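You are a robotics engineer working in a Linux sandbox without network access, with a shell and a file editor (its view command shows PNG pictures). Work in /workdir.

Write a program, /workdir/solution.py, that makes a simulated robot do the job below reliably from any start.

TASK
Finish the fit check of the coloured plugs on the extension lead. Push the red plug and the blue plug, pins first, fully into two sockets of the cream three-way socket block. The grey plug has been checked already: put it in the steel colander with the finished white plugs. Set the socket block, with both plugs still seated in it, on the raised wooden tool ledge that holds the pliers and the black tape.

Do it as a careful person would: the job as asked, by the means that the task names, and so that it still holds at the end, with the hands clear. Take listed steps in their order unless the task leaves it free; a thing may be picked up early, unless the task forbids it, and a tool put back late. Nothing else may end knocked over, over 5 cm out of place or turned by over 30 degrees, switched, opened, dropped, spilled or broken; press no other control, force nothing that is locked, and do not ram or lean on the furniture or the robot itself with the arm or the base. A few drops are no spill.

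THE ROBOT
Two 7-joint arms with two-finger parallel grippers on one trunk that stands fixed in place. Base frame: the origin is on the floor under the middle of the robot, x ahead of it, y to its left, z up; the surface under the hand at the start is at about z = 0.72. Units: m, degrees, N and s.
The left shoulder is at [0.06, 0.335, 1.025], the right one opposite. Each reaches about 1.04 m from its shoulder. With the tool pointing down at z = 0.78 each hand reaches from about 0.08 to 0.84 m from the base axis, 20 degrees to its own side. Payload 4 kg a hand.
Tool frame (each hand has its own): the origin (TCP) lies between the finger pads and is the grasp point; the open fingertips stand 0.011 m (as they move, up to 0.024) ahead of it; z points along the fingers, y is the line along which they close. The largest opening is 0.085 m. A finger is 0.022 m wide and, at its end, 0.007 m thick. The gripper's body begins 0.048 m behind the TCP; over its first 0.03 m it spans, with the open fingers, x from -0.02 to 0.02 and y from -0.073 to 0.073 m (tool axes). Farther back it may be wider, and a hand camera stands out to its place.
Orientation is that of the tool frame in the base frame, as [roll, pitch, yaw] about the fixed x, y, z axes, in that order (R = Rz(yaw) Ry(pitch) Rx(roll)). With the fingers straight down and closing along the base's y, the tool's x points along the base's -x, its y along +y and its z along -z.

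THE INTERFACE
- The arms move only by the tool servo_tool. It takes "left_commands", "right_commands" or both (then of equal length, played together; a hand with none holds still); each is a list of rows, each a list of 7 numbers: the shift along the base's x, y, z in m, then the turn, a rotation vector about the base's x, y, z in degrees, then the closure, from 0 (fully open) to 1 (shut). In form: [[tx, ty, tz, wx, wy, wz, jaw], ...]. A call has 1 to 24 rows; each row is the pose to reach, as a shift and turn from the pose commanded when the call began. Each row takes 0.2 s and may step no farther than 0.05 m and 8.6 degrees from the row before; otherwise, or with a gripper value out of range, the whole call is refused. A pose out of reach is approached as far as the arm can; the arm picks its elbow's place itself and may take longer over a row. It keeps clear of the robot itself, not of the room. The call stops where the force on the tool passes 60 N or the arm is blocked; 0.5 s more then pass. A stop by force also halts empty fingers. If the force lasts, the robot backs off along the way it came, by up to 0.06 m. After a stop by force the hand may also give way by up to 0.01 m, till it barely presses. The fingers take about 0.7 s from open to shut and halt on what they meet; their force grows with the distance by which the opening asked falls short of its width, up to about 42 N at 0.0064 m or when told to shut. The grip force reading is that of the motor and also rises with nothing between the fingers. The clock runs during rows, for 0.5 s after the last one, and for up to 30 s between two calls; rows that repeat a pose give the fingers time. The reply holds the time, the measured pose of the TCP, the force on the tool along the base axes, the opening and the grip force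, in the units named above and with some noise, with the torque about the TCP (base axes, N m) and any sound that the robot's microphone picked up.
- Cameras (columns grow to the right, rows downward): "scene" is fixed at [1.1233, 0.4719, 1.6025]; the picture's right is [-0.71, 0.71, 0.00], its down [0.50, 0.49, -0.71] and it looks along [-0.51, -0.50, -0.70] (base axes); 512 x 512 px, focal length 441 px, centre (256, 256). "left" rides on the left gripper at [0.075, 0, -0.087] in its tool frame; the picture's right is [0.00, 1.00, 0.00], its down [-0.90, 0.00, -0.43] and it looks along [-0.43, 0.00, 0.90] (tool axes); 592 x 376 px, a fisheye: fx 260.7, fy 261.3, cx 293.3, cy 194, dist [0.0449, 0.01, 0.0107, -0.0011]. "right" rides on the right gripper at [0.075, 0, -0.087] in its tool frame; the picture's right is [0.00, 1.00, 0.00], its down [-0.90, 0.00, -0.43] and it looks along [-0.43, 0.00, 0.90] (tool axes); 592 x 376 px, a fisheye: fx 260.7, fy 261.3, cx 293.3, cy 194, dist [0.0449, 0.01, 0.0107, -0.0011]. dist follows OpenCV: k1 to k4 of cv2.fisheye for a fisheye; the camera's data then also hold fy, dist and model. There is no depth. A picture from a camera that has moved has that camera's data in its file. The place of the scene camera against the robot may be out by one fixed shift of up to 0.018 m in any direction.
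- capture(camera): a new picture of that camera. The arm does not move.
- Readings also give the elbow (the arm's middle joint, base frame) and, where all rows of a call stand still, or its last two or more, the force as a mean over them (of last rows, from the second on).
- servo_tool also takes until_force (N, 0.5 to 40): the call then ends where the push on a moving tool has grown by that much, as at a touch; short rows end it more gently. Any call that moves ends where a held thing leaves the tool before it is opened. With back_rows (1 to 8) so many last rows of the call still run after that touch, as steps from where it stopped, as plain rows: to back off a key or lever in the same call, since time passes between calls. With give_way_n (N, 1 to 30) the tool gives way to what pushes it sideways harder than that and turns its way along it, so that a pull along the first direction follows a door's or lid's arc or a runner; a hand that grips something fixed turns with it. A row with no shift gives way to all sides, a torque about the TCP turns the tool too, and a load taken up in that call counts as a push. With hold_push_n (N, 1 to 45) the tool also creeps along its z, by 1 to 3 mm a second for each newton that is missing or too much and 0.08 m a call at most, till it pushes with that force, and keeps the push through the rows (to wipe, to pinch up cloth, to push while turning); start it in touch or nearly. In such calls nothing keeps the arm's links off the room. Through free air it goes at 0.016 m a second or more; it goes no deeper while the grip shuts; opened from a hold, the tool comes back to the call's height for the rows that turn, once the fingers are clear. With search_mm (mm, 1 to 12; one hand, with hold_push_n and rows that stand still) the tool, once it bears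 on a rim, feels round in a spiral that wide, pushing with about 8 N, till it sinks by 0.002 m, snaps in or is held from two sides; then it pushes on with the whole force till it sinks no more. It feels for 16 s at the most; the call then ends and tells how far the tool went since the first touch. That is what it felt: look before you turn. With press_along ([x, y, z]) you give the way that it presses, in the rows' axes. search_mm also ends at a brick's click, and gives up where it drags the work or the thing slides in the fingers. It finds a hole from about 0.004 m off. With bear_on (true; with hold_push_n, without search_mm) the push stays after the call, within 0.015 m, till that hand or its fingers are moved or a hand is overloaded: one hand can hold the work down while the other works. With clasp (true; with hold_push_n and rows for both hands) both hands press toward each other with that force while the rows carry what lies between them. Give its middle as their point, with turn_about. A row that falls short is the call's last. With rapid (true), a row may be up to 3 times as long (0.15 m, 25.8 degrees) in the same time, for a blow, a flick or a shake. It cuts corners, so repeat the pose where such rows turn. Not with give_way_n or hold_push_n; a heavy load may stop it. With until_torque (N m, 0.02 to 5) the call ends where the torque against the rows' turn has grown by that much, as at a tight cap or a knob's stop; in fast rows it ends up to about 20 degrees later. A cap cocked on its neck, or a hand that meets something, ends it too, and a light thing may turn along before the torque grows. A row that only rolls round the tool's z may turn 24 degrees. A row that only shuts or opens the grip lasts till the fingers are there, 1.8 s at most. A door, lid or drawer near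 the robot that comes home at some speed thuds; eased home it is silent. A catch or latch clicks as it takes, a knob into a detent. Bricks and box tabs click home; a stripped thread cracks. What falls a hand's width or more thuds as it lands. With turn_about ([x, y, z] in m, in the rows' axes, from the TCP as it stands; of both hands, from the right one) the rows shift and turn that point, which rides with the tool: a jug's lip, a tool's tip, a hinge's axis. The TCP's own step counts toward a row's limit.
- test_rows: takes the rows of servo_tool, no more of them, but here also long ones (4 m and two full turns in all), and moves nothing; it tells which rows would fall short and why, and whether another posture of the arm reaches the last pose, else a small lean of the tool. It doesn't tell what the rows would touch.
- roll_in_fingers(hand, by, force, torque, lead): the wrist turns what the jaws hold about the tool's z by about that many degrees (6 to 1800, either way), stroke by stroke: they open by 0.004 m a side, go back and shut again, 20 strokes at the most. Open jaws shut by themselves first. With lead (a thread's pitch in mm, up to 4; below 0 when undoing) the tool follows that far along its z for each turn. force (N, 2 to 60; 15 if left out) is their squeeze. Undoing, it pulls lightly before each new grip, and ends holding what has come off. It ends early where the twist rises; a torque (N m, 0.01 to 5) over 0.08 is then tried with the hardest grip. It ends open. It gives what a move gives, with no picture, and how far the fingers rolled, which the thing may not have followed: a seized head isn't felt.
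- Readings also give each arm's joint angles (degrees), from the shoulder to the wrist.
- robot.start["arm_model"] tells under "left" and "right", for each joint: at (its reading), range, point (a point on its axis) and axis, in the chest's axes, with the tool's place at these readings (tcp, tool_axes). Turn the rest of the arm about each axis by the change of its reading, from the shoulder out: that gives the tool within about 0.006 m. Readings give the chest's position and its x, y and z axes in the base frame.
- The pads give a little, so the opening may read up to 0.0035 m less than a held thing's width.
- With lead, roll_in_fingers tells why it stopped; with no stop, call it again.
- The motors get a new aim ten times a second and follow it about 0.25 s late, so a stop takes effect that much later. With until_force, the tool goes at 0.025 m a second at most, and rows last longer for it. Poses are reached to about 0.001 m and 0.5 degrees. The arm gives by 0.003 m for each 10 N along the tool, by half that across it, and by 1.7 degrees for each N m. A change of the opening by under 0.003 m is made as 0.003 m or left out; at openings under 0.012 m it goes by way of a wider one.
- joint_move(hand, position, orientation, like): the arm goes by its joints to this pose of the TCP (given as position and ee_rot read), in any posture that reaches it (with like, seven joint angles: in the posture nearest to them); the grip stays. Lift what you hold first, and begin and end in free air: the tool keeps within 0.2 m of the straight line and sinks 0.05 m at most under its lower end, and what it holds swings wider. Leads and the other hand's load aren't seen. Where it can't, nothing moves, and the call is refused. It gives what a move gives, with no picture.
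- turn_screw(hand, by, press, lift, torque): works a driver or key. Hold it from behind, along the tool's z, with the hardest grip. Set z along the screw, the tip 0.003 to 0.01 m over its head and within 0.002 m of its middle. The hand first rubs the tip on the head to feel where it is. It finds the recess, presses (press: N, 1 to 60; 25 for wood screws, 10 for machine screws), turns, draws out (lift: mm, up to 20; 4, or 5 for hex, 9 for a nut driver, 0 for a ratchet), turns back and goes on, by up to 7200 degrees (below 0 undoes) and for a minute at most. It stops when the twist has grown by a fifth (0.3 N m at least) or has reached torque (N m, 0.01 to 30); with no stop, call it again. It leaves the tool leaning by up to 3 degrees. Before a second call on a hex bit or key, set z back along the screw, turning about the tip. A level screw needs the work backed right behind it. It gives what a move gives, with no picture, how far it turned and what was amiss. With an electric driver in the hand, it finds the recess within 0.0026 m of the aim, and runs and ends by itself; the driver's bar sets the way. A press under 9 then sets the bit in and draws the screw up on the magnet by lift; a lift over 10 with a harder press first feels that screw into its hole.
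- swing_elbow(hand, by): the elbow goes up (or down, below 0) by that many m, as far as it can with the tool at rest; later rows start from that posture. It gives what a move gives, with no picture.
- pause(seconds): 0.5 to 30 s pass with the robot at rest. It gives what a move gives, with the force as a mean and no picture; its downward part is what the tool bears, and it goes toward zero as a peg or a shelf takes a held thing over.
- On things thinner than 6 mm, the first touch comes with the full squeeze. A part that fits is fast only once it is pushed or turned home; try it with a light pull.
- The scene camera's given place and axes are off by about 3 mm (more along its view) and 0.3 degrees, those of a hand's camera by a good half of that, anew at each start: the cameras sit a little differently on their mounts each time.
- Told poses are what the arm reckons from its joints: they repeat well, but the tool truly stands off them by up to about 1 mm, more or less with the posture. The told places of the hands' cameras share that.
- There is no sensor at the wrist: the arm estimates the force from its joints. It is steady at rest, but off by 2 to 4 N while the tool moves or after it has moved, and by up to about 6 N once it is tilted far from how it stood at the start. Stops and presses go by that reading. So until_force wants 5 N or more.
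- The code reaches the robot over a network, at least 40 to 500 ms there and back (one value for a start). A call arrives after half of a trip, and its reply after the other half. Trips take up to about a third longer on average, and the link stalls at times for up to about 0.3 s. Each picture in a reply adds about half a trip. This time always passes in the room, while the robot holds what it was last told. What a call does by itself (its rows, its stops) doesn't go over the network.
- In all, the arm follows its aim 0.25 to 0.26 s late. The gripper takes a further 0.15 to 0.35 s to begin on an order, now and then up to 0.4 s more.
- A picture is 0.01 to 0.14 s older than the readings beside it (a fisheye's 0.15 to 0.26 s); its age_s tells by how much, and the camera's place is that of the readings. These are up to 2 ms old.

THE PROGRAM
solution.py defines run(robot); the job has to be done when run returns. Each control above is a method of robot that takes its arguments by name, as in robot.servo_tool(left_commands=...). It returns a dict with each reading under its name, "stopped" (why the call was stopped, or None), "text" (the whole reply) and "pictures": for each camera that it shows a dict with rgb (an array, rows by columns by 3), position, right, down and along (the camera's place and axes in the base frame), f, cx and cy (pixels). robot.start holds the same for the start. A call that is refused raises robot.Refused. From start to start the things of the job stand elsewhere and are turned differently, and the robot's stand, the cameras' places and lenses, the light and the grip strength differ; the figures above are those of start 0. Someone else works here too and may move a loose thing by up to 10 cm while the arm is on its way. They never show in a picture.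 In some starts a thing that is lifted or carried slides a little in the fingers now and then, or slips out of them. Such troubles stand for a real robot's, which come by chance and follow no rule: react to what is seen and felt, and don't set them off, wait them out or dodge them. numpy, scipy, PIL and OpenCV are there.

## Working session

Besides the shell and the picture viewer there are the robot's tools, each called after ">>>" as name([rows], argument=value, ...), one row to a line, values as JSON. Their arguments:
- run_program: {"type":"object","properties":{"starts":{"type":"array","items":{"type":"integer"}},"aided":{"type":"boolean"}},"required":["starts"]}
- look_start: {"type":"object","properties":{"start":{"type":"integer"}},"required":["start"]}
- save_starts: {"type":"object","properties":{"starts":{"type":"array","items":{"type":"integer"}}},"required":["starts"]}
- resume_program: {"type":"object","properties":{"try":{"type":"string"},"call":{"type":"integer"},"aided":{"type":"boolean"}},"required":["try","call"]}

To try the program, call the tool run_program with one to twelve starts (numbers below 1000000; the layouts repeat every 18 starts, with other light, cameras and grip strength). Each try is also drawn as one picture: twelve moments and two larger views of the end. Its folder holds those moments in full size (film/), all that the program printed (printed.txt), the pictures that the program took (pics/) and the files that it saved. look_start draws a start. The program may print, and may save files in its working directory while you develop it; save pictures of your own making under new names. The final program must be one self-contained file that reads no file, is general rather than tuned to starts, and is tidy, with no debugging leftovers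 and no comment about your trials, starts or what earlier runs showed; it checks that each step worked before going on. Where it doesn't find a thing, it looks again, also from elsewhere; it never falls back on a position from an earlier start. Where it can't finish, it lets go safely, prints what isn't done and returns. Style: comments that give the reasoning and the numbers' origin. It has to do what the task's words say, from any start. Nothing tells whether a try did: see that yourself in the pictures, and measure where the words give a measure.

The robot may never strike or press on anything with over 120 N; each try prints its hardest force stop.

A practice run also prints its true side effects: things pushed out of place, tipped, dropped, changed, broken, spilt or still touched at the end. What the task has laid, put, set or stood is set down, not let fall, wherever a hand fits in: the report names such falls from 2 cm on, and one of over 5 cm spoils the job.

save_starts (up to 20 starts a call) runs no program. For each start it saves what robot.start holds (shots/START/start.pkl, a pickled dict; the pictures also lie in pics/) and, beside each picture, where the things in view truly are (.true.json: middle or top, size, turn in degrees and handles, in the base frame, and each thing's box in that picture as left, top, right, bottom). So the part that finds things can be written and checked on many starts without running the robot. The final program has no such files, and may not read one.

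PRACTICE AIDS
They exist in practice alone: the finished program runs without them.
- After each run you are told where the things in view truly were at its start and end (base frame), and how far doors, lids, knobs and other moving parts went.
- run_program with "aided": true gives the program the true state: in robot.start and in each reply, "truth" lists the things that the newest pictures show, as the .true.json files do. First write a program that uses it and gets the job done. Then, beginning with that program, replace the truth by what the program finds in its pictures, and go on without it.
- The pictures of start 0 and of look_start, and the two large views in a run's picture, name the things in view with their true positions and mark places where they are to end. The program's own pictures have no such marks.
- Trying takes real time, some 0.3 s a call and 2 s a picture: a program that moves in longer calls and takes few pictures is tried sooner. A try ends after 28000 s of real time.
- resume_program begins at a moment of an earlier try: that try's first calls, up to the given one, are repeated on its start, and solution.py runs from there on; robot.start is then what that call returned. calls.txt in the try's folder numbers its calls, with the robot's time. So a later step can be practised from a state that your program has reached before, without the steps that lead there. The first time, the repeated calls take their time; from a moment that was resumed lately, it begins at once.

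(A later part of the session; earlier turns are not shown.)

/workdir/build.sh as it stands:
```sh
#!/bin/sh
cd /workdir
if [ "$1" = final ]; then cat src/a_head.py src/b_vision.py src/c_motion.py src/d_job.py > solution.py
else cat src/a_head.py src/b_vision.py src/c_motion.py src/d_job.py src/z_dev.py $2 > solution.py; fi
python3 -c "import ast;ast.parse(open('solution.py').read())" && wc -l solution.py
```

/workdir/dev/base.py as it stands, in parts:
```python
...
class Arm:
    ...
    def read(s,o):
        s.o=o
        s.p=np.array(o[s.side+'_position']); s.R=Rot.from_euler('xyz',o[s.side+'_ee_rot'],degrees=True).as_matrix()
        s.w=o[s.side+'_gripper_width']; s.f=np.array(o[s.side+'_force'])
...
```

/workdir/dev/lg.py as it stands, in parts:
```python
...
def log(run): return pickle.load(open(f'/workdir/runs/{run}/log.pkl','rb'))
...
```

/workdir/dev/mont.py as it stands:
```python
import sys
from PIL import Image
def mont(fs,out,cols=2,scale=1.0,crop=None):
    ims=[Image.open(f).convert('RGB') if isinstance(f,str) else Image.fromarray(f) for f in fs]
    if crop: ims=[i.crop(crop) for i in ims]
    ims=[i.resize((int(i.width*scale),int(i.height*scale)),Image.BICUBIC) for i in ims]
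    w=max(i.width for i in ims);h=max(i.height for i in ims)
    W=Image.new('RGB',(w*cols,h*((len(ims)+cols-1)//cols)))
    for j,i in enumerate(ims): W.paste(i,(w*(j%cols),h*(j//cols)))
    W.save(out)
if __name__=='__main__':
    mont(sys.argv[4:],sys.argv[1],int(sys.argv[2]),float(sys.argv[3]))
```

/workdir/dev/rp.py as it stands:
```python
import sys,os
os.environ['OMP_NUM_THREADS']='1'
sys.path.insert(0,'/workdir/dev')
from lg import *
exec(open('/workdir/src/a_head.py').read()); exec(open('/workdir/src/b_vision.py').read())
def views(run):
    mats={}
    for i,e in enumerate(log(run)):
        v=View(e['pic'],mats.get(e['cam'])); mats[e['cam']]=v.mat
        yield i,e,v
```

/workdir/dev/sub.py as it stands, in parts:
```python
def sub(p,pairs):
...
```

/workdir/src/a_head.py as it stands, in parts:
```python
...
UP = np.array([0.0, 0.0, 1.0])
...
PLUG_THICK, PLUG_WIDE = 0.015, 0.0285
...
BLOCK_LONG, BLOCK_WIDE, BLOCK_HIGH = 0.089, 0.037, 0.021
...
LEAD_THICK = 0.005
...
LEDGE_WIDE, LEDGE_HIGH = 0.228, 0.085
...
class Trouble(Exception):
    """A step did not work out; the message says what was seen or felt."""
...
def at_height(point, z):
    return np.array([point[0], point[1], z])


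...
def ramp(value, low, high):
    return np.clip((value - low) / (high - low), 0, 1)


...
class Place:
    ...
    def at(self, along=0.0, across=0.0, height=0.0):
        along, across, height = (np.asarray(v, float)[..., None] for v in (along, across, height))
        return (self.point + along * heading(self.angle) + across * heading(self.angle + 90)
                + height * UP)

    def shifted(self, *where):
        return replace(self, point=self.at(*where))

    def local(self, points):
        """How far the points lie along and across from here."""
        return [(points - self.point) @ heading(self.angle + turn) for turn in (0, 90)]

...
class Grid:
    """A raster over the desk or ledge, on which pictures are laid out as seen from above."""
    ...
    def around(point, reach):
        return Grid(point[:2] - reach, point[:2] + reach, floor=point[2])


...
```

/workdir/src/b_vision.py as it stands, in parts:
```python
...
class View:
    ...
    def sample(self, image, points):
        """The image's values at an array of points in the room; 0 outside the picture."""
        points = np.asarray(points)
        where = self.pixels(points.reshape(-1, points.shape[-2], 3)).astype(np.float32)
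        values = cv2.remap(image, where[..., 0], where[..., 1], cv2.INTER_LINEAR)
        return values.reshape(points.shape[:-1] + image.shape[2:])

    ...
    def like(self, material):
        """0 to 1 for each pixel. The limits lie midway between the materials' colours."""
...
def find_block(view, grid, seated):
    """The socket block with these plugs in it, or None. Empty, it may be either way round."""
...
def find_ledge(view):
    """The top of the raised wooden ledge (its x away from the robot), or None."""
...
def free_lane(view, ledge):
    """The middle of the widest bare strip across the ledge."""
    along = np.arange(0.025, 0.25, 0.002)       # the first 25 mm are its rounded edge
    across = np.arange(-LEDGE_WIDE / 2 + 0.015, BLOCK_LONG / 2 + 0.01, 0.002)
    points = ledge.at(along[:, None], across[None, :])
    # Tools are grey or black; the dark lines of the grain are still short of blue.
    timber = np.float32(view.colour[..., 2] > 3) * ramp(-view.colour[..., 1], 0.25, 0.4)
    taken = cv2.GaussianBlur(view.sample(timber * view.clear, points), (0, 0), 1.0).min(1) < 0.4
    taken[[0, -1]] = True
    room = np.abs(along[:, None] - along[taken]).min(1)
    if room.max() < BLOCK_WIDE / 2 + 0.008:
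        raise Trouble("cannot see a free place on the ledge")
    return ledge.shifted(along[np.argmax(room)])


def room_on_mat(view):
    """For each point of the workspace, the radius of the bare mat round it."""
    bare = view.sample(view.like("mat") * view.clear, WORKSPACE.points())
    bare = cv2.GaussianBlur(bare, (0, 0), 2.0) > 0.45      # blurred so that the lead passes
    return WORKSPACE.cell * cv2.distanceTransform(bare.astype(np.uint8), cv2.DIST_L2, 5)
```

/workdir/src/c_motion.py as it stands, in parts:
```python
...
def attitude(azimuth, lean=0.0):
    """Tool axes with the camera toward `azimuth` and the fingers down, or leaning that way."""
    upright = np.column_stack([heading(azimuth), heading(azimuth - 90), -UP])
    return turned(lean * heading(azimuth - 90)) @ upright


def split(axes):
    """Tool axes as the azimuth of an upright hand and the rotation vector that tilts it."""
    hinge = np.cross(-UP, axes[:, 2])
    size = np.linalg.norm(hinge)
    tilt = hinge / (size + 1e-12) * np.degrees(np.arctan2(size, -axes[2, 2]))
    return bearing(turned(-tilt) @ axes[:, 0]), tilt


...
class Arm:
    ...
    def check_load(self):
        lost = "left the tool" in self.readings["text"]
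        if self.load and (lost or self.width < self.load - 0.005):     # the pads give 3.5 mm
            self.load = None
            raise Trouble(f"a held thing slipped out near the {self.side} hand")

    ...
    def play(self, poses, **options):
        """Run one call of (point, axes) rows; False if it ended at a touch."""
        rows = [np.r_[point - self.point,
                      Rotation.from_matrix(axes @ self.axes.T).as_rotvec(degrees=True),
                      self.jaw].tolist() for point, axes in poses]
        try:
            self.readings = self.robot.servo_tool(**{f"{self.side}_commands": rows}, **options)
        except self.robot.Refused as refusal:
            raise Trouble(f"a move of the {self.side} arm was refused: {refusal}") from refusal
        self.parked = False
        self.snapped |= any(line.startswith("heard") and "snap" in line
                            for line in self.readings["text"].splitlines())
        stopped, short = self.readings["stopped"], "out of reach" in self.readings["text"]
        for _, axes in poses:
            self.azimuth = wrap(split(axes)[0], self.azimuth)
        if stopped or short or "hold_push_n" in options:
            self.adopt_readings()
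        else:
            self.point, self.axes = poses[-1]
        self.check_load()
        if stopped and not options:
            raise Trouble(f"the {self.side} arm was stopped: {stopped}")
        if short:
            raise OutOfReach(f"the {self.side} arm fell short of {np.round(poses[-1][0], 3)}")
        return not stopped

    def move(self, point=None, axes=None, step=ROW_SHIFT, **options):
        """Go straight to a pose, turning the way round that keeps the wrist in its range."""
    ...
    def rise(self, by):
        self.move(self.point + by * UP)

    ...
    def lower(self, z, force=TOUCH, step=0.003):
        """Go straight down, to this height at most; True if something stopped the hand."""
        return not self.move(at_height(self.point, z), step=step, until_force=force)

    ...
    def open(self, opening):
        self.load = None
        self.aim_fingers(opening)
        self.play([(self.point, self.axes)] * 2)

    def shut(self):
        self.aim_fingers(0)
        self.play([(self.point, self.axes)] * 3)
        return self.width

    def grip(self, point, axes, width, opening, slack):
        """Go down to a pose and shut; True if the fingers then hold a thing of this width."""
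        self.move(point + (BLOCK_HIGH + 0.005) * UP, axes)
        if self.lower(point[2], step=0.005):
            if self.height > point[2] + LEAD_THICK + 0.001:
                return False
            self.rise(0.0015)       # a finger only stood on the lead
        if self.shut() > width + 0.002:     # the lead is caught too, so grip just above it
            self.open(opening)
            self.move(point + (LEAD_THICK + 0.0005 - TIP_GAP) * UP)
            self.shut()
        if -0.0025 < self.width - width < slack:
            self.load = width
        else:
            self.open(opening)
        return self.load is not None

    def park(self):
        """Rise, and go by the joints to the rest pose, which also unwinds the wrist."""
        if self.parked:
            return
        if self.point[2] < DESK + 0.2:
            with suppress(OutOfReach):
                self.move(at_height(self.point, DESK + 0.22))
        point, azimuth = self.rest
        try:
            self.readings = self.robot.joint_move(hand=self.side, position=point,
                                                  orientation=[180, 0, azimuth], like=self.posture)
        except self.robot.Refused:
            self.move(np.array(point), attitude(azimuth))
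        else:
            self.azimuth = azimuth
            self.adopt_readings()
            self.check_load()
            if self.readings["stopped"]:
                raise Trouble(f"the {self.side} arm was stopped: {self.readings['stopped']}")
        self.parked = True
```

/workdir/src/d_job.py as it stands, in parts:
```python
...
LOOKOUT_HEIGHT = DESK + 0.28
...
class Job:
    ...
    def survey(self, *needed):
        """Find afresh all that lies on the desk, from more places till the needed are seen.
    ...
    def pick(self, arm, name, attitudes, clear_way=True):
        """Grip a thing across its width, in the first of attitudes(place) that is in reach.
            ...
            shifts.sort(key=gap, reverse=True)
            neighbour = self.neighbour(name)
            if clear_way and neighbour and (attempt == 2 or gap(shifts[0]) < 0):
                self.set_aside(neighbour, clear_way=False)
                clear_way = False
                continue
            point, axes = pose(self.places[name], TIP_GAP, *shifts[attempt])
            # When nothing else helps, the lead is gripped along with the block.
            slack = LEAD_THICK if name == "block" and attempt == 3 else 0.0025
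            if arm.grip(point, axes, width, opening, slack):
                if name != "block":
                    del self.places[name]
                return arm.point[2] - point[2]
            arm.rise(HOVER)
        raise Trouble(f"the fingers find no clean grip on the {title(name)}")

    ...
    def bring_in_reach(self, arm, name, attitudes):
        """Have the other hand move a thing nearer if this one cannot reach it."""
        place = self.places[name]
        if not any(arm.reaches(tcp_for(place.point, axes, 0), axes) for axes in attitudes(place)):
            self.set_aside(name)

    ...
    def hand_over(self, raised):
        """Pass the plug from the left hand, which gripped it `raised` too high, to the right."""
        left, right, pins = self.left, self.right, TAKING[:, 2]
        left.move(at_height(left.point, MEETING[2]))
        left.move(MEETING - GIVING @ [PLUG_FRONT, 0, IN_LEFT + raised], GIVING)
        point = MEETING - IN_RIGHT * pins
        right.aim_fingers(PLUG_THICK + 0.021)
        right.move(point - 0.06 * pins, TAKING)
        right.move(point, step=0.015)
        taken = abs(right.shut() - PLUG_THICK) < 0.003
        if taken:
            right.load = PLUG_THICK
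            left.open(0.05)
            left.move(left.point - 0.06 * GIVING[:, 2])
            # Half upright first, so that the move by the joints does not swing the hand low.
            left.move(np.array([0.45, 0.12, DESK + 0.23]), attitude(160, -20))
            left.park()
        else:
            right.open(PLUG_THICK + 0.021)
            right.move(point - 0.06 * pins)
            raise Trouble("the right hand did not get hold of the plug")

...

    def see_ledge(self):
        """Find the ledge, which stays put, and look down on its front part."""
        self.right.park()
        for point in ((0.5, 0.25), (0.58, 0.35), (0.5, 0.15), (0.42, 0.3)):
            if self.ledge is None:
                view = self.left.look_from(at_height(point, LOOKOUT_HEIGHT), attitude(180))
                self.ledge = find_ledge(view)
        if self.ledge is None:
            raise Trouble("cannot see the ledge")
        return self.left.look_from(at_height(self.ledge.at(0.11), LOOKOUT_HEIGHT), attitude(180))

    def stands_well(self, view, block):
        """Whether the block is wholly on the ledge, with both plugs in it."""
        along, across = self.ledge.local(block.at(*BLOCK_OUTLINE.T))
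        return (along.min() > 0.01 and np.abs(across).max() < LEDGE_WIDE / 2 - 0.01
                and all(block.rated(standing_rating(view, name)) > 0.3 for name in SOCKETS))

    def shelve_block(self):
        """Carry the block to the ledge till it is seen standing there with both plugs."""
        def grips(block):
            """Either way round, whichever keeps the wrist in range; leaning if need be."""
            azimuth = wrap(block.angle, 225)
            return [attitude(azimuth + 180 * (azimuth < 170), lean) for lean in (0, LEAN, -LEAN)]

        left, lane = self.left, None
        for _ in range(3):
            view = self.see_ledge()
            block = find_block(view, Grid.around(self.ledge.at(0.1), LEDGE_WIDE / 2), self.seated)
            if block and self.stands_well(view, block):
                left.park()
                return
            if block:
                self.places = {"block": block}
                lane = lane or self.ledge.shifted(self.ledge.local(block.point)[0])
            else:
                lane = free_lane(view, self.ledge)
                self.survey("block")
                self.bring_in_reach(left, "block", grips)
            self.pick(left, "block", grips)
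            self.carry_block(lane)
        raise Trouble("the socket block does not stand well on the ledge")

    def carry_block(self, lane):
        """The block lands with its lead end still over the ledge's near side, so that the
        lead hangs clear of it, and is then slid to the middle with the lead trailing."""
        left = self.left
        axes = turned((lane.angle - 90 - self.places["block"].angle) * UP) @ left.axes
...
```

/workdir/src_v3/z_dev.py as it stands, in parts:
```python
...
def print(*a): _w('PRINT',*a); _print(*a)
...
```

>>> resume_program(try="027_start688101", call=21, aided=true)

```text
start 688101: the program ran to its end; ended at 51 s after 10 calls; force stops 0; side effects: spare is still touched; lead cord is still touched; picture: runs/028_start688101/film.png
truly, at the start (base frame, m): red plug middle [0.5, 0.075, 0.727], turned -90.0 degrees; three-way socket block middle [0.463, -0.11, 0.73], turned -178.0 degrees; blue plug middle [0.5, -0.025, 0.727], turned -90.0 degrees; grey plug middle [0.55, -0.25, 0.727], turned -90.0 degrees; steel colander middle [0.775, -0.144, 0.763], turned -117.0 degrees; tool ledge top [0.6, 0.325, 0.805], turned -90.0 degrees; pliers handle middle [0.597, 0.294, 0.81], turned to 0.0 degrees (shut 0.0, open 36.0); steel pliers middle [0.602, 0.282, 0.809], turned -90.0 degrees; insulating tape roll middle [0.664, 0.321, 0.814], turned -70.0 degrees; black screwdriver middle [0.616, 0.37, 0.814], turned 95.0 degrees; glass cup middle [0.716, 0.289, 0.839], turned -90.0 degrees; extension cord middle [0.464, 0.123, 0.678]; plug cover middle [0.683, 0.12, 0.731], turned 48.0 degrees
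truly, at the end (base frame, m): red plug middle [0.483, 0.067, 0.727], turned -112.0 degrees; three-way socket block middle [0.461, -0.122, 0.743], turned -177.0 degrees; blue plug middle [0.498, -0.04, 0.76], turned -88.0 degrees; grey plug middle [0.55, -0.25, 0.727], turned -90.0 degrees; steel colander middle [0.775, -0.144, 0.763], turned -117.0 degrees; tool ledge top [0.6, 0.325, 0.805], turned -90.0 degrees; extension cord middle [0.461, 0.118, 0.683]; green plug middle [0.53, -0.4, 0.727], turned -90.0 degrees; white plug middle [0.722, -0.121, 0.74], turned 161.0 degrees; brass pin middle [0.693, 0.099, 0.726], turned 48.0 degrees; plug cover middle [0.683, 0.12, 0.731], turned 48.0 degrees; lead plug middle [0.683, 0.12, 0.724], turned 48.0 degrees; white plug middle [0.741, 0.047, 0.756], turned -161.0 degrees; brass pin middle [0.706, 0.113, 0.726], turned 48.0 degrees; white plug middle [0.762, 0.02, 0.766], turned 109.0 degrees; white plug middle [0.728, -0.159, 0.733], turned -151.0 degrees
truly, parts that move: pliers handle turns from 0 (shut) to 36 (open) degrees: 0 at the start, 0 to 0 on the way, 0 at the end
t: 44.2
left_position: [0.5005, -0.0411, 0.7491]
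left_ee_rot: [-178.5, 0.3, 179.8]
left_force: [0.5, -15.9, -1.2]
left_mean force: [0.41, -14.43, -1.21]
left_wrist_torque: [-0.26, 0.07, 0.13]
left_gripper_width: 0.0304
left_gripper_force: 31.4
left_joint angles: [31.5, 55.1, -14.8, 78.8, 15.4, 46.8, 129.6]
left_elbow: [0.356, 0.1552, 1.267]
right_position: [0.42, -0.4803, 1.0002]
right_ee_rot: [179.7, 0.0, 0.1]
right_force: [0.4, 0.6, -1.9]
right_mean force: [0.35, 0.69, -1.87]
right_wrist_torque: [-0.15, 0.18, -0.13]
right_gripper_width: 0.0853
right_gripper_force: 0.0
right_joint angles: [-20.5, 13.7, 2.6, 99.4, -0.4, 66.8, 23.3]
right_elbow: [0.152, -0.3699, 1.433]
left joints allow a turn about the tool's z of: [70.0, -360.0]
chest position: [0.0, -0.0003, 1.0249]
chest axes: [[1.0, 0.0, 0.0], [0.0, 1.0, 0.0003], [0.0, -0.0003, 1.0]]
t: 45.9
left_position: [0.4997, -0.0408, 0.7782]
left_ee_rot: [-178.6, 0.2, 179.8]
left_force: [-0.3, -16.3, -1.8]
left_wrist_torque: [-0.19, -0.09, 0.15]
left_gripper_width: 0.0304
left_gripper_force: 31.3
left_joint angles: [31.1, 52.5, -15.7, 78.2, 15.0, 50.2, 129.9]
left_elbow: [0.3481, 0.1631, 1.2821]
right_position: [0.42, -0.4803, 1.0001]
right_ee_rot: [179.8, 0.0, 0.1]
right_force: [0.1, 0.5, -2.0]
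right_wrist_torque: [-0.15, 0.15, -0.16]
right_gripper_width: 0.0853
right_gripper_force: 0.1
right_joint angles: [-20.5, 13.7, 2.6, 99.4, -0.4, 66.8, 23.4]
right_elbow: [0.152, -0.3699, 1.433]
left joints allow a turn about the tool's z of: [70.0, -360.0]
chest position: [0.0, -0.0003, 1.0249]
chest axes: [[1.0, 0.0, 0.0], [0.0, 1.0, 0.0003], [0.0, -0.0003, 1.0]]
```

```bash
cd /workdir && cat runs/028_start688101/log.txt | cut -c1-200; cat > /tmp/v1.py <<'E'
exec(open('/workdir/dev/rp.py').read())
from mont import mont
L=log('028_start688101')
ims=[L[i]['pic']['rgb'] for i in (0,1,3,4)]
mont(ims,'/workdir/pics/f688_c.png',2,1.3)
E
python3 /tmp/v1.py
```

```text
1 PIC 0 left 
2 44.2 L shut [0.5005, -0.0411, 0.7491] w 0.0304 f -1.2 
3 PIC 1 left 
      T red plug [0.484, 0.068, 0.727] -110.0 90
      T three-way [0.461, -0.122, 0.731] -178.0 1
      T blue plug [0.498, -0.041, 0.731] -88.0 90
4 45.0 L rise [0.5001, -0.0412, 0.7588] w 0.0304 f -1.7 
5 PIC 2 left 
      T three-way [0.46, -0.123, 0.735] -178.0 6
      T blue plug [0.497, -0.041, 0.74] -88.0 90
6 45.9 L rise [0.4997, -0.0408, 0.7782] w 0.0304 f -1.8 
7 PIC 3 left 
      T three-way [0.461, -0.122, 0.743] -177.0 16
      T blue plug [0.497, -0.04, 0.76] -88.0 90
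8 49.8 R travel<look_from [0.4497, -0.2201, 0.8699] w 0.0853 f -0.2 
9 50.5 R travel<look_from [0.4498, -0.2209, 0.8593] w 0.0853 f 1.7 
10 PIC 4 right look_from
```

View /workdir/pics/f688_c.png

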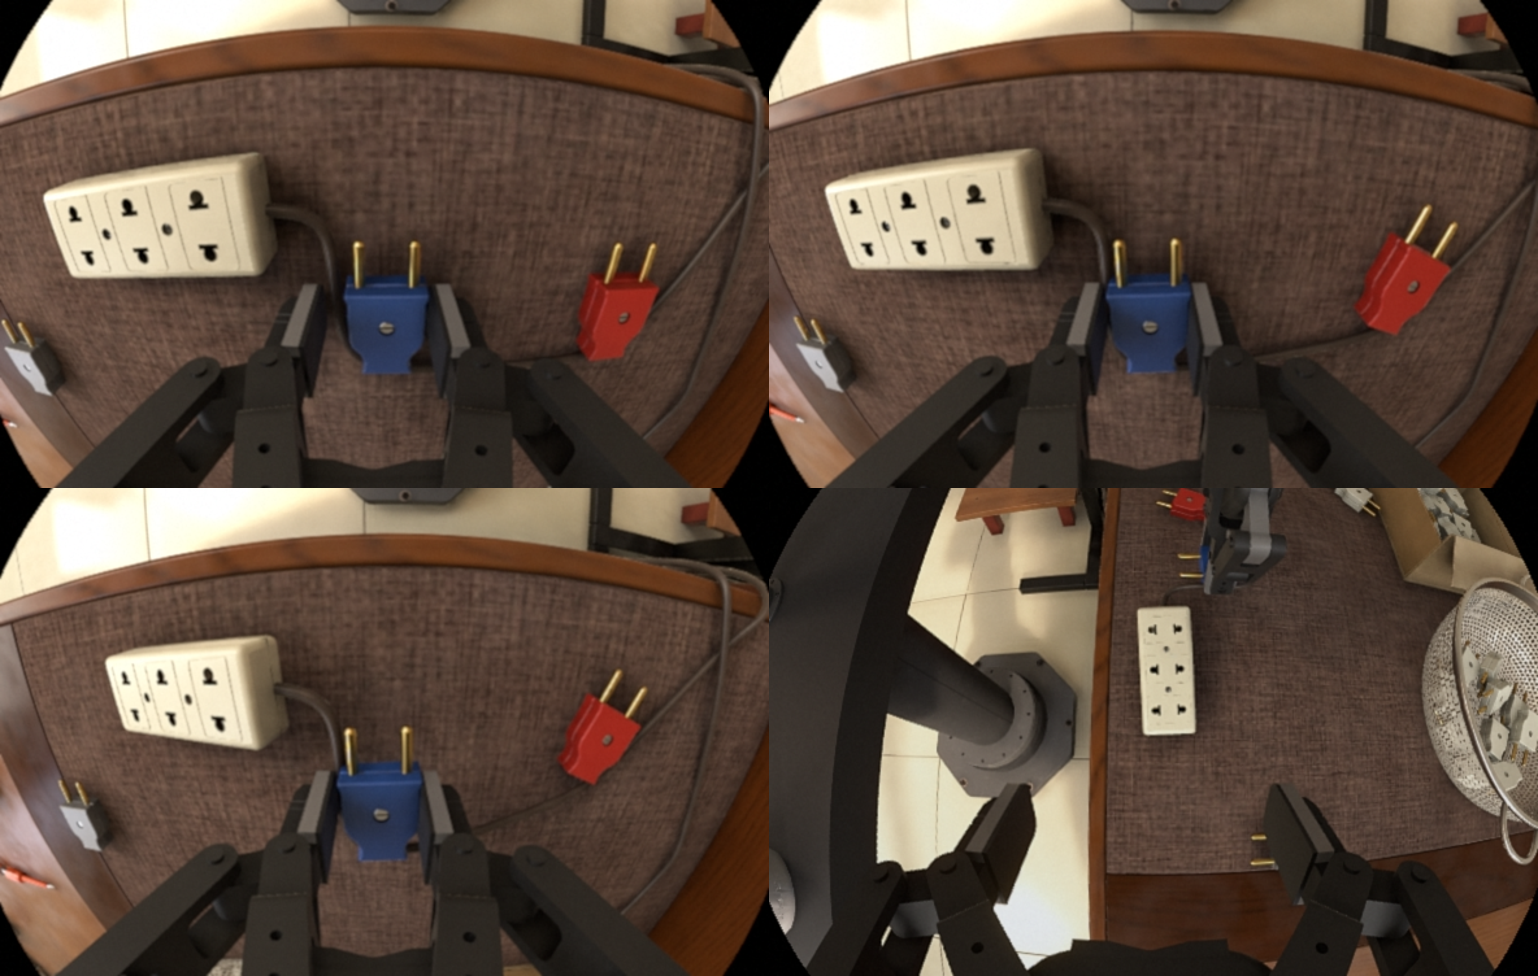

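```bash
cd /workdir && python3 - <<'E'
import glob,re,collections
C=collections.defaultdict(list)
for f in sorted(glob.glob('/workdir/runs/0[12]*/log.txt')):
    L=[l for l in open(f) if re.match(r'\d+ [\d.]+ [LR] ',l)]
    for a,b in zip(L,L[1:]):
        if ' shut<' in b:
            dt=float(b.split()[1])-float(a.split()[1])
            w=float(re.search(r' w ([\d.]+)',b).group(1))
            k=b.split()[3].split('<')[1]
            k='grip' if k in('pick','grip') else k
            C[k].append((w,round(dt,1),f.split('/')[-2],b.split()[0],b.split()[2]))
for k,v in C.items():
    print(k,sorted(collections.Counter(x[0] for x in v).items()))
    print('   dt',sorted(collections.Counter(round(x[1]*2)/2 for x in v).items()))
for x in sorted(C['grip']):
    if not (0.0279<x[0]<0.0288 or 0.0368<x[0]<0.0377): print(x)
for x in sorted(C['hand_over']):
    if not (0.0145<x[0]<0.0157): print('H',x)
E
grep -n -A12 "^124 " runs/025_start67/log.txt | cut -c1-150
```

```text
grip [(0.0283, 84), (0.0284, 56), (0.0285, 65), (0.0286, 3), (0.0287, 1), (0.0288, 4), (0.0293, 1), (0.0295, 1), (0.0296, 1), (0.0304, 1), (0.0367, 13), (0.0368, 3), (0.0369, 5), (0.037, 2), (0.0371, 12), (0.0372, 15), (0.0373, 9), (0.0374, 3), (0.0375, 1), (0.0382, 1), (0.0392, 2), (0.0396, 1), (0.0397, 6), (0.04, 8), (0.0403, 1)]
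   dt [(1.5, 97), (2.0, 179), (2.5, 17), (3.0, 2), (6.0, 4)]
hand_over [(0.0, 2), (0.0147, 9), (0.0148, 27), (0.0149, 17), (0.015, 6), (0.0151, 37), (0.0152, 32), (0.0153, 7), (0.0154, 2), (0.0156, 1), (0.0157, 1), (0.0164, 1), (0.0168, 1), (0.0177, 1)]
   dt [(1.5, 23), (2.0, 101), (2.5, 15), (3.0, 2), (6.0, 3)]
tail_height [(0.0, 16)]
   dt [(1.0, 6), (1.5, 10)]
lift_lead [(0.0, 4), (0.0032, 1), (0.0034, 1), (0.0035, 1), (0.0036, 3), (0.0039, 4), (0.004, 2), (0.0042, 1)]
   dt [(1.5, 7), (2.0, 8), (2.5, 2)]
caught [(0.0, 8), (0.0148, 4), (0.0152, 4)]
   dt [(1.5, 8), (2.0, 8)]
(0.0288, 1.8, '015_start69', '22', 'L')
(0.0288, 1.8, '017_start98', '57', 'L')
(0.0288, 1.8, '022_start0', '48', 'L')
(0.0288, 2.4, '022_start0', '121', 'L')
(0.0293, 6.0, '025_start67', '124', 'R')
(0.0295, 5.9, '027_start688101', '22', 'L')
(0.0296, 6.0, '011_start38', '108', 'L')
(0.0304, 6.0, '011_start51', '52', 'L')
(0.0367, 1.6, '016_start67', '114', 'L')
(0.0367, 1.7, '020_start1', '131', 'L')
(0.0367, 1.8, '016_start61', '116', 'L')
(0.0367, 1.8, '020_start32', '125', 'L')
(0.0367, 1.8, '027_start468305', '113', 'L')
(0.0367, 1.9, '018_start106', '113', 'L')
(0.0367, 1.9, '020_start35', '130', 'L')
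(0.0367, 1.9, '025_start63', '139', 'L')
(0.0367, 2.0, '018_start105', '113', 'L')
(0.0367, 2.1, '020_start1', '113', 'L')
(0.0367, 2.2, '022_start20', '39', 'R')
(0.0367, 2.2, '027_start58854', '113', 'L')
(0.0367, 2.4, '020_start25', '152', 'L')
(0.0368, 1.6, '011_start46', '115', 'L')
(0.0368, 1.9, '018_start101', '115', 'L')
(0.0368, 2.1, '018_start110', '125', 'L')
(0.0382, 2.0, '022_start0', '193', 'L')
(0.0392, 1.7, '022_start0', '246', 'L')
(0.0392, 2.0, '022_start0', '249', 'L')
(0.0396, 2.0, '022_start0', '239', 'L')
(0.0397, 1.8, '011_start36', '148', 'L')
(0.0397, 1.9, '011_start36', '145', 'L')
(0.0397, 1.9, '011_start36', '174', 'L')
(0.0397, 1.9, '011_start36', '226', 'L')
(0.0397, 1.9, '011_start36', '278', 'L')
(0.0397, 2.1, '011_start36', '200', 'L')
(0.04, 1.7, '011_start36', '275', 'L')
(0.04, 1.9, '011_start36', '197', 'L')
(0.04, 2.0, '011_start36', '171', 'L')
(0.04, 2.0, '022_start0', '226', 'L')
(0.04, 2.0, '022_start0', '229', 'L')
(0.04, 2.0, '022_start0', '236', 'L')
(0.04, 2.2, '011_start36', '223', 'L')
(0.04, 2.2, '011_start36', '252', 'L')
(0.0403, 1.9, '011_start36', '249', 'L')
H (0.0, 1.9, '020_start22', '27', 'R')
H (0.0, 1.9, '025_start63', '28', 'R')
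H (0.0157, 1.8, '020_start1', '27', 'R')
H (0.0164, 5.9, '027_start688101', '27', 'R')
H (0.0168, 6.0, '011_start38', '113', 'R')
H (0.0177, 6.1, '011_start36', '83', 'R')
232:124 195.7 R shut<grip<pick [0.6323, -0.1623, 0.7491] w 0.0293 f 5.8 
233-125 196.9 R set_aside<bring_in_reach<seat_next [0.6319, -0.1637, 0.8403] w 0.0293 f -0.7 
234-126 198.5 R put_on_desk<set_aside<bring_in_reach [0.6323, -0.163, 0.8402] w 0.0293 f -0.3 
235-127 199.9 R put_on_desk<set_aside<bring_in_reach [0.5608, -0.1023, 0.8395] w 0.0293 f -1.7 
236-128 205.3 R lower<set_down<put_on_desk [0.5615, -0.102, 0.7681] w 0.0293 f -1.4 
237-129 208.2 R lower<set_down<put_on_desk [0.5614, -0.1017, 0.7444] w 0.0293 f 0.2  TOUCH
238-130 209.6 R open<set_down<put_on_desk [0.5614, -0.1016, 0.7444] w 0.0395 f -1.1 
239-131 210.6 R rise<put_on_desk<set_aside [0.5603, -0.1023, 0.8069] w 0.0395 f -0.6 
240-132 211.6 R travel<look_from<survey [0.5608, -0.1022, 0.8697] w 0.0395 f 0.3 
241-133 213.3 R travel<look_from<survey [0.5594, -0.2004, 0.9999] w 0.0395 f -1.3 
242-134 PIC 32 right look_from<survey<_survey
243-      T red plug [0.631, -0.171, 0.727] 111.0 90
244-      T steel col [0.754, -0.271, 0.763] -168.0 0
```

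```bash
cd /workdir && cp -r src src_v4 && python3 - <<'E'
exec(open('/workdir/dev/sub.py').read())
sub('c_motion.py',[
(('    def grip(self, point, axes, width, opening, slack):','    def park(self):'),
'''    def shut_on(self, width):
        """Shut; True if the fingers then hold a thing of this width and nothing besides.

        A clean grip reads true to 0.7 mm and is over in 3 s. A lead that is pinched too
        gives, so it may add only 1 mm, but then the three rows run their full 5.4 s.
        """
        began = self.readings["t"]
        excess = self.shut() - width
        if -0.0025 < excess < 0.0008 and self.readings["t"] - began < 4.5:
            self.load = width
        return self.load is not None

    def grip(self, point, axes, width, opening):
        """Go down to a pose and shut, higher if the lead is felt there; True for a clean grip."""
        self.move(point + (BLOCK_HIGH + 0.005) * UP, axes)
        if self.lower(point[2], step=0.005):
            if self.height > point[2] + LEAD_THICK + 0.001:
                return False
            self.rise(0.0015)       # a finger only stood on the lead
        # The highest grip leaves 6 mm of a plug between the pads.
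        for z in point[2] + np.array([0.004, 0.007]):
            if self.shut_on(width) or self.width < width - 0.0025:
                break
            self.open(opening)
            self.move(at_height(point, max(z, self.point[2])))
        else:
            self.shut_on(width)
        return self.load is not None

'''),
])
E
cat dev/sub.py; grep -n "def park" -B3 src/c_motion.py
```

```text
def sub(p,pairs):
    p='/workdir/src/'+p
    s=open(p).read()
    for a,b in pairs:
        if isinstance(a,tuple):
            assert s.count(a[0])==1,(p,a[0],s.count(a[0]))
            i=s.index(a[0]); j=s.index(a[1],i) if a[1] else len(s); s=s[:i]+b+s[j:]
        else:
            assert s.count(a)==1,(p,a,s.count(a))
            s=s.replace(a,b)
    open(p,'w').write(s)
188-            self.shut_on(width)
189-        return self.load is not None
190-
191:    def park(self):
```

```bash
cd /workdir && python3 - <<'E'
exec(open('/workdir/dev/sub.py').read())
sub('c_motion.py',[
(('    def shut_on(self, width):','    def park(self):'),
'''    def shut_on(self, width, with_lead=False):
        """Shut; True if the fingers then hold a thing of this width, and it alone.

        A clean grip reads true to 0.7 mm and is over in 3 s. A lead that is pinched too
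        gives, so it may add only 1 mm, but then the three rows run their full 5.4 s.
        """
        began = self.readings["t"]
        excess = self.shut() - width
        clean = excess < 0.0008 and self.readings["t"] - began < 4.5
        if -0.0025 < excess < LEAD_THICK and (clean or with_lead):
            self.load = width
        return self.load is not None

    def grip(self, point, axes, width, opening, with_lead):
        """Go down to a pose and shut, or higher up if the lead is felt there; True if it holds."""
        self.move(point + (BLOCK_HIGH + 0.005) * UP, axes)
        if self.lower(point[2], step=0.005):
            if self.height > point[2] + LEAD_THICK + 0.001:
                return False
            self.rise(0.0015)       # a finger only stood on the lead
        while not self.shut_on(width, with_lead):
            missed = self.width < width - 0.0025
            self.open(opening)
            if missed or self.point[2] > point[2] + LEAD_THICK:
                return False
            self.rise(0.0035)       # twice so leaves 6 mm of a plug between the pads
        return True

'''),
('''        lost = "left the tool" in self.readings["text"]
        if self.load and (lost or self.width < self.load - 0.005):     # the pads give 3.5 mm
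''','''        if self.load and self.width < self.load - 0.005:     # the pads give 3.5 mm
'''),
])
sub('d_job.py',[
('''            slack = LEAD_THICK if name == "block" and attempt == 3 else 0.0025
            if arm.grip(point, axes, width, opening, slack):
''','''            if arm.grip(point, axes, width, opening, name == "block" and attempt == 3):
'''),
('''        taken = abs(right.shut() - PLUG_THICK) < 0.003
        if taken:
            right.load = PLUG_THICK
''','''        if right.shut_on(PLUG_THICK):
'''),
])
E
grep -h -B1 -A3 "left the tool" runs/02[4-7]_*/log.txt | cut -c1-190 | head -70
```

```text
31 65.5 L park<hand_over<seat_next [0.4499, 0.4199, 1.0002] w 0.05 f -1.0 [-14, 15, -2, 98, 0, 67, 148]
32 67.3 R travel<close_in<enter_socket [0.4942, -0.117, 0.8639] w 0.0153 f -0.6 [13, 39, -7, 89, -10, 59, 4] stopped in row 7 (right hand): the held thing left the tool
PRINT trying to seat the red and blue plugs: a held thing slipped out near the right hand
33 68.7 R open<let_go<recover [0.4941, -0.1167, 0.864] w 0.0272 f -1.6 
34 69.7 R park<recover<attempt [0.4945, -0.1173, 0.9401] w 0.0272 f -2.2 
```

```bash
cd /workdir && grep -l "left the tool" runs/*/log.txt runs/*/printed.txt runs/*/calls.txt; grep -h -B1 -A2 "left the tool" runs/0[01]*/log.txt runs/02[0-3]*/log.txt | cut -c1-200 | head -50; cat runs/026_*/printed.txt
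```

```text
runs/008_start20/log.txt
runs/020_start25/log.txt
runs/022_start0/log.txt
runs/027_start688101/log.txt
runs/023_start0/printed.txt
  closed left 19.7 [0.5512 0.0746 0.7587] e [ 0.3 -0.8  1.1] f [0.  0.1 2.3] w 0.0 q [13, 55, -26, 82, 28, 50, 132]
  ! 20.9 ['stopped in row 2 (left hand): the held thing left the tool; the commanded pose is now the measured one']
  snap lifted red plug [0.55, 0.07, 0.727] -90.0 90 in tool [ 0.4 -5.2 75.3] 
  LOST 0.0
--
153 300.3 L rise<carry_block<shelve_block [0.5337, -0.136, 0.7733] w 0.0371 f -2.6 
154 301.2 L carry_block<shelve_block [0.5335, -0.1297, 0.7768] w 0.0 f 0.8 [48, 63, 10, 52, -10, 65, 8] stopped in row 1 (left hand): the held thing left the tool
PRINT trying to set the socket block on the ledge: a held thing slipped out near the left hand
155 303.7 L park<recover [0.5334, -0.13, 0.9386] w 0.0 f -0.4 
--
178 330.8 L rise<carry_block<shelve_block [0.6213, -0.024, 0.7747] w 0.0371 f 0.8 
179 332.2 L carry_block<shelve_block [0.5787, 0.0468, 0.8266] w 0.0 f 2.5 [31, 50, 4, 71, -4, 59, 55] stopped in row 4 (left hand): the held thing left the tool
PRINT trying to set the socket block on the ledge: a held thing slipped out near the left hand
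180 334.3 L park<recover [0.5786, 0.0471, 0.939] w 0.0 f 1.8 
--
194 367.8 L rise<carry_block<shelve_block [0.5897, 0.0122, 0.7756] w 0.0382 f 1.0 
195 369.4 L carry_block<shelve_block [0.552, 0.0896, 0.8552] w 0.0 f 2.0 [27, 42, 2, 81, -1, 57, 66] stopped in row 4 (left hand): the held thing left the tool
PRINT trying to set the socket block on the ledge: a held thing slipped out near the left hand
196 371.6 L park<recover [0.5519, 0.0892, 0.9394] w 0.0 f 1.7 
--
211 408.2 L carry_block<shelve_block [0.5507, 0.0899, 0.8557] w 0.0371 f -0.5 
212 409.8 L carry_block<shelve_block [0.5523, 0.1909, 0.8555] w 0.0007 f 1.4 [16, 38, 1, 89, -1, 53, 76] stopped in row 4 (left hand): the held thing left the tool
PRINT trying to set the socket block on the ledge: a held thing slipped out near the left hand
213 411.3 L park<recover [0.5519, 0.191, 0.9403] w 0.0 f 1.0 
all done
all done
all done
all done
trying to set the socket block on the ledge: a held thing slipped out near the left hand
trying to set the socket block on the ledge: a held thing slipped out near the left hand
all done
trying to set the socket block on the ledge: a held thing slipped out near the left hand
all done
all done
all done
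trying to set the socket block on the ledge: a held thing slipped out near the left hand
all done
```

```bash
cd /workdir && python3 - <<'E'
exec(open('/workdir/dev/sub.py').read())
sub('c_motion.py',[
('''        if stopped and not options:
''','''        if stopped and (not options or "left the tool" in stopped):
'''),
])
E
cat > /tmp/v2.py <<'E'
exec(open('/workdir/dev/rp.py').read())
from mont import mont
ims=[]
for i,e,v in views('027_start681139'):
    if 'see_ledge' in e['tag'] and len(ims)<4:
        print(i,e['tag'],v.mat,v.origin)
        ims.append(e['pic']['rgb'])
        t=np.float32(v.colour[...,2]>3)*ramp(-v.colour[...,1],.25,.4)
        ims.append(np.uint8(255*np.dstack([t,v.like('wood'),t])))
mont(ims,'/workdir/pics/f681.png',2,1.2)
E
python3 /tmp/v2.py
```

```text
17 look_from<see_ledge<shelve_block [ 0.20637782 -0.03722303  4.496319  ] [0.4247 0.2495 1.0863]
18 look_from<see_ledge<shelve_block [ 0.20637782 -0.03722303  4.365282  ] [0.469  0.2841 1.0866]
```

View /workdir/pics/f681.png

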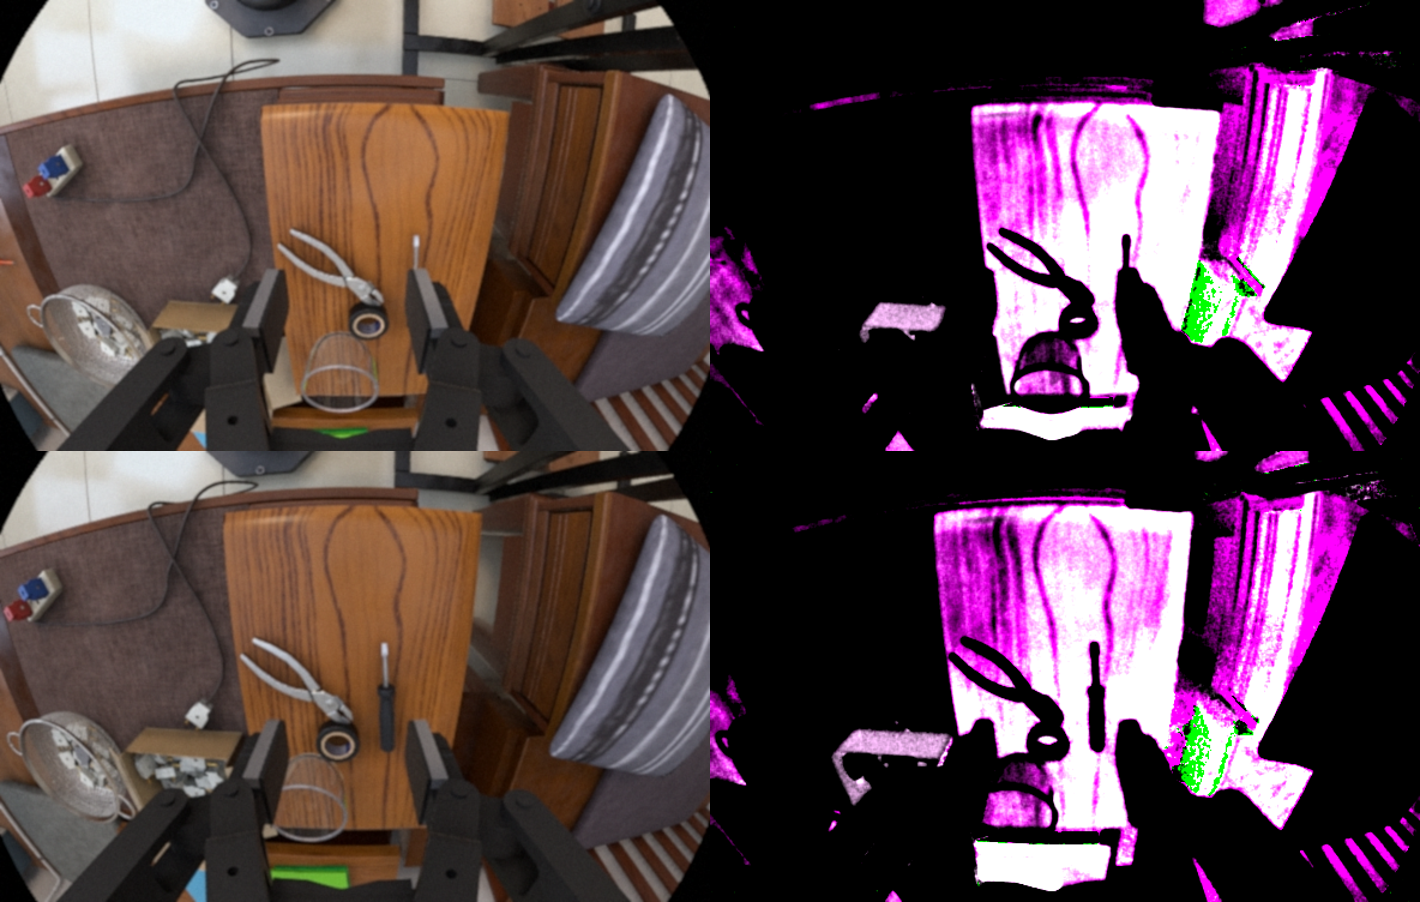

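```bash
cd /workdir && cat > dev/t10.py <<'E'
exec(open('/workdir/dev/rp.py').read())
import glob
from multiprocessing import Pool
def one(run):
    out=[];ledge=None
    try: V=list(views(run))
    except Exception as ex: return []
    for i,e,v in V:
        if 'see_ledge' not in e['tag']: continue
        if ledge is None:
            ledge=find_ledge(v); continue
        if find_block(v, Grid.around(ledge.at(0.1), LEDGE_WIDE / 2), ['red','blue']): break
        along = np.arange(0.025, 0.25, 0.002)
        across = np.arange(-LEDGE_WIDE / 2 + 0.015, BLOCK_LONG / 2 + 0.01, 0.002)
        points = ledge.at(along[:, None], across[None, :])
        c=v.sample(v.colour,points)
        res=[]
        for m in (-c[...,1], c[...,0]-c[...,1], c[...,0]):
            m=cv2.GaussianBlur(m,(0,0),1.0); p=m.min(1); med=np.median(m)
            res+= [med,p[along<0.115].min(), p[(along>0.125)&(along<0.19)].min(), p[along<0.115].min()/med, p[(along>0.125)&(along<0.19)].min()/med]
        out.append((run,np.round(res,2),c[...,2][along<0.115].min())); break
    return out
runs=sorted(r.split('/')[-2] for r in glob.glob('/workdir/runs/0*/log.pkl') if r.split('/')[-2][:3]>='011')
with Pool(2) as P: R=sum(P.map(one,runs),[])
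A=np.array([r[1] for r in R]); np.set_printoptions(linewidth=200,suppress=True)
print(len(R)); print(A.min(0)); print(np.median(A,0)); print(A.max(0)); print(min(r[2] for r in R))
for k in np.argsort(A[:,8])[:6]: print(R[k])
for k in np.argsort(-A[:,9])[:6]: print(R[k])
E
time python3 dev/t10.py
```

```text
62
[ 0.44  0.2  -0.05  0.29 -0.07  0.88  0.38 -0.02  0.33 -0.02  0.43  0.18 -0.02  0.36 -0.03]
[ 0.63        0.4        -0.01        0.65       -0.02        1.12        0.875       0.02        0.78499997  0.02        0.49        0.45        0.02        0.91        0.05      ]
[0.78 0.57 0.02 0.77 0.04 1.31 1.1  0.11 0.88 0.1  0.54 0.5  0.08 0.96 0.15]
3.6081424
('016_start67', array([ 0.65,  0.2 , -0.02,  0.31, -0.03,  1.14,  0.38,  0.01,  0.33,  0.01,  0.49,  0.18,  0.02,  0.36,  0.04], dtype=float32), np.float32(4.032862))
('025_start67', array([ 0.69,  0.2 , -0.02,  0.29, -0.03,  1.2 ,  0.39, -0.  ,  0.33, -0.  ,  0.49,  0.19,  0.01,  0.39,  0.02], dtype=float32), np.float32(3.9579508))
('011_start36', array([ 0.64,  0.31, -0.02,  0.49, -0.03,  1.11,  0.6 ,  0.  ,  0.54,  0.  ,  0.47,  0.29,  0.02,  0.62,  0.04], dtype=float32), np.float32(3.9209423))
('020_start35', array([ 0.56,  0.31, -0.01,  0.56, -0.02,  1.02,  0.67,  0.01,  0.66,  0.01,  0.47,  0.33,  0.02,  0.71,  0.05], dtype=float32), np.float32(4.0647736))
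('025_start63', array([ 0.52,  0.26, -0.  ,  0.51, -0.  ,  0.96,  0.65,  0.03,  0.68,  0.03,  0.44,  0.39,  0.02,  0.88,  0.04], dtype=float32), np.float32(4.1520557))
('016_start63', array([ 0.52,  0.27, -0.01,  0.51, -0.01,  0.95,  0.66,  0.03,  0.69,  0.03,  0.44,  0.38,  0.02,  0.88,  0.05], dtype=float32), np.float32(4.174196))
('025_start24', array([0.6 , 0.35, 0.02, 0.58, 0.04, 1.13, 0.82, 0.11, 0.73, 0.1 , 0.52, 0.44, 0.08, 0.84, 0.15], dtype=float32), np.float32(3.9568684))
('011_start48', array([0.61, 0.37, 0.  , 0.61, 0.  , 1.09, 0.82, 0.04, 0.75, 0.04, 0.48, 0.44, 0.02, 0.91, 0.05], dtype=float32), np.float32(3.9930038))
('025_start25', array([ 0.64,  0.44, -0.02,  0.69, -0.04,  1.19,  0.89,  0.05,  0.74,  0.04,  0.54,  0.45,  0.07,  0.82,  0.13], dtype=float32), np.float32(3.9094565))
('027_start261148', array([ 0.67,  0.5 , -0.01,  0.75, -0.01,  1.18,  1.  ,  0.05,  0.85,  0.04,  0.5 ,  0.47,  0.02,  0.94,  0.05], dtype=float32), np.float32(3.8871138))
('019_start32', array([ 0.49,  0.29, -0.01,  0.6 , -0.02,  0.94,  0.71,  0.03,  0.75,  0.03,  0.45,  0.41,  0.03,  0.9 ,  0.07], dtype=float32), np.float32(4.1365833))
('015_start56', array([ 0.74,  0.55, -0.01,  0.74, -0.01,  1.25,  1.07,  0.04,  0.86,  0.03,  0.51,  0.47,  0.04,  0.93,  0.07], dtype=float32), np.float32(3.7934637))
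real	0m42.423s
user	1m7.448s
sys	0m15.364s
```

```bash
cd /workdir && python3 - <<'E'
exec(open('/workdir/dev/sub.py').read())
sub('b_vision.py',[
('"""The middle of the widest bare strip across the ledge."""','"""The middle of the widest bare strip across the ledge, or None if the block has no room."""'),
(('''    # Tools are grey or black; the dark lines''','''def room_on_mat'''),
'''    # The wood's redness is 0.3 or more, even in its dark grain; that of the tools is under 0.1.
    redness = view.sample(view.colour[..., 0] * view.clear, points)
    taken = cv2.GaussianBlur(redness, (0, 0), 1.0).min(1) < 0.2
    taken[[0, -1]] = True
    room = np.abs(along[:, None] - along[taken]).min(1)
    return ledge.shifted(along[np.argmax(room)]) if room.max() > BLOCK_WIDE / 2 + 0.008 else None


'''),
])
sub('d_job.py',[
(('''    def see_ledge(self):''','''    def stands_well'''),
'''    def ledge_views(self):
        """Find the ledge, which stays put, and look down on its front part from place to place."""
        def look_from(point):
            return self.left.look_from(at_height(point, LOOKOUT_HEIGHT), attitude(180))

        self.right.park()
        for point in ((0.5, 0.25), (0.58, 0.35), (0.5, 0.15), (0.42, 0.3)):
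            self.ledge = self.ledge or find_ledge(look_from(point))
        if self.ledge is None:
            raise Trouble("cannot see the ledge")
        for along, across in ((0.11, 0.0), (0.14, -0.06), (0.09, 0.04)):
            yield look_from(self.ledge.at(along, across))

'''),
(('''        left, lane = self.left, None
        for _ in range(3):''','''        raise Trouble("the socket block does not stand well'''),
'''        left, lane = self.left, None
        for carried in range(4):
            for view in self.ledge_views():
                block = find_block(view, Grid.around(self.ledge.at(0.1), LEDGE_WIDE / 2),
                                   self.seated)
                if block and self.stands_well(view, block):
                    left.park()
                    return
                lane = lane or (self.ledge.shifted(self.ledge.local(block.point)[0]) if block
                                else free_lane(view, self.ledge))
                if lane and not (block or carried):
                    break
            if lane is None:
                raise Trouble("cannot see a free place on the ledge")
            if block:
                self.places = {"block": block}
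            else:
                self.survey("block")
                self.bring_in_reach(left, "block", grips)
            self.pick(left, "block", grips)
            self.carry_block(lane)
'''),
])
E
sed -i "s/'see_ledge' not in e\['tag'\]/'see_ledge' not in e['tag'] and 'ledge_views' not in e['tag']/" dev/t6.py dev/t10.py
cat > /tmp/v3.py <<'E'
exec(open('/workdir/dev/rp.py').read())
import glob
from multiprocessing import Pool
def one(run):
    ledge=None
    try: V=list(views(run))
    except Exception as ex: return []
    for i,e,v in V:
        if 'see_ledge' not in e['tag']: continue
        if ledge is None:
            ledge=find_ledge(v); continue
        if find_block(v, Grid.around(ledge.at(0.1), LEDGE_WIDE / 2), ['red','blue']): break
        l=free_lane(v,ledge)
        return [(run,l and round(float(ledge.local(l.point)[0]),3))]
    return []
runs=sorted(r.split('/')[-2] for r in glob.glob('/workdir/runs/0*/log.pkl') if r.split('/')[-2][:3]>='011')
with Pool(2) as P: R=sum(P.map(one,runs),[])
print(sorted(r[1] or 0 for r in R)); print([r for r in R if not r[1] or abs(r[1]-0.078)>0.008])
E
python3 /tmp/v3.py; ./build.sh dev
```

```text
[0.069, 0.069, 0.071, 0.071, 0.071, 0.071, 0.071, 0.071, 0.073, 0.073, 0.073, 0.073, 0.073, 0.073, 0.073, 0.073, 0.073, 0.073, 0.073, 0.073, 0.073, 0.073, 0.073, 0.073, 0.073, 0.073, 0.073, 0.073, 0.073, 0.073, 0.073, 0.073, 0.073, 0.075, 0.075, 0.075, 0.075, 0.075, 0.075, 0.075, 0.075, 0.075, 0.075, 0.075, 0.075, 0.075, 0.075, 0.075, 0.075, 0.075, 0.075, 0.075, 0.075, 0.075, 0.077, 0.077, 0.077, 0.077, 0.077, 0.077, 0.079, 0.079]
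[('016_start67', 0.069), ('025_start67', 0.069)]
1376 solution.py
```

```bash
cd /workdir && python3 - <<'E'
exec(open('/workdir/dev/sub.py').read())
sub('d_job.py',[
("                if lane and not (block or carried):\n","                if block or (lane and not carried):\n"),
])
E
./build.sh dev; python3 -c "
import random; random.seed(5)
print([random.randrange(1000,55000)*18+l for l in (15,15,11,12,16,8,0,5,9,10)])"
```

```text
1376 solution.py
[752811, 319335, 893045, 440940, 956050, 832490, 890802, 787163, 643257, 52210]
```

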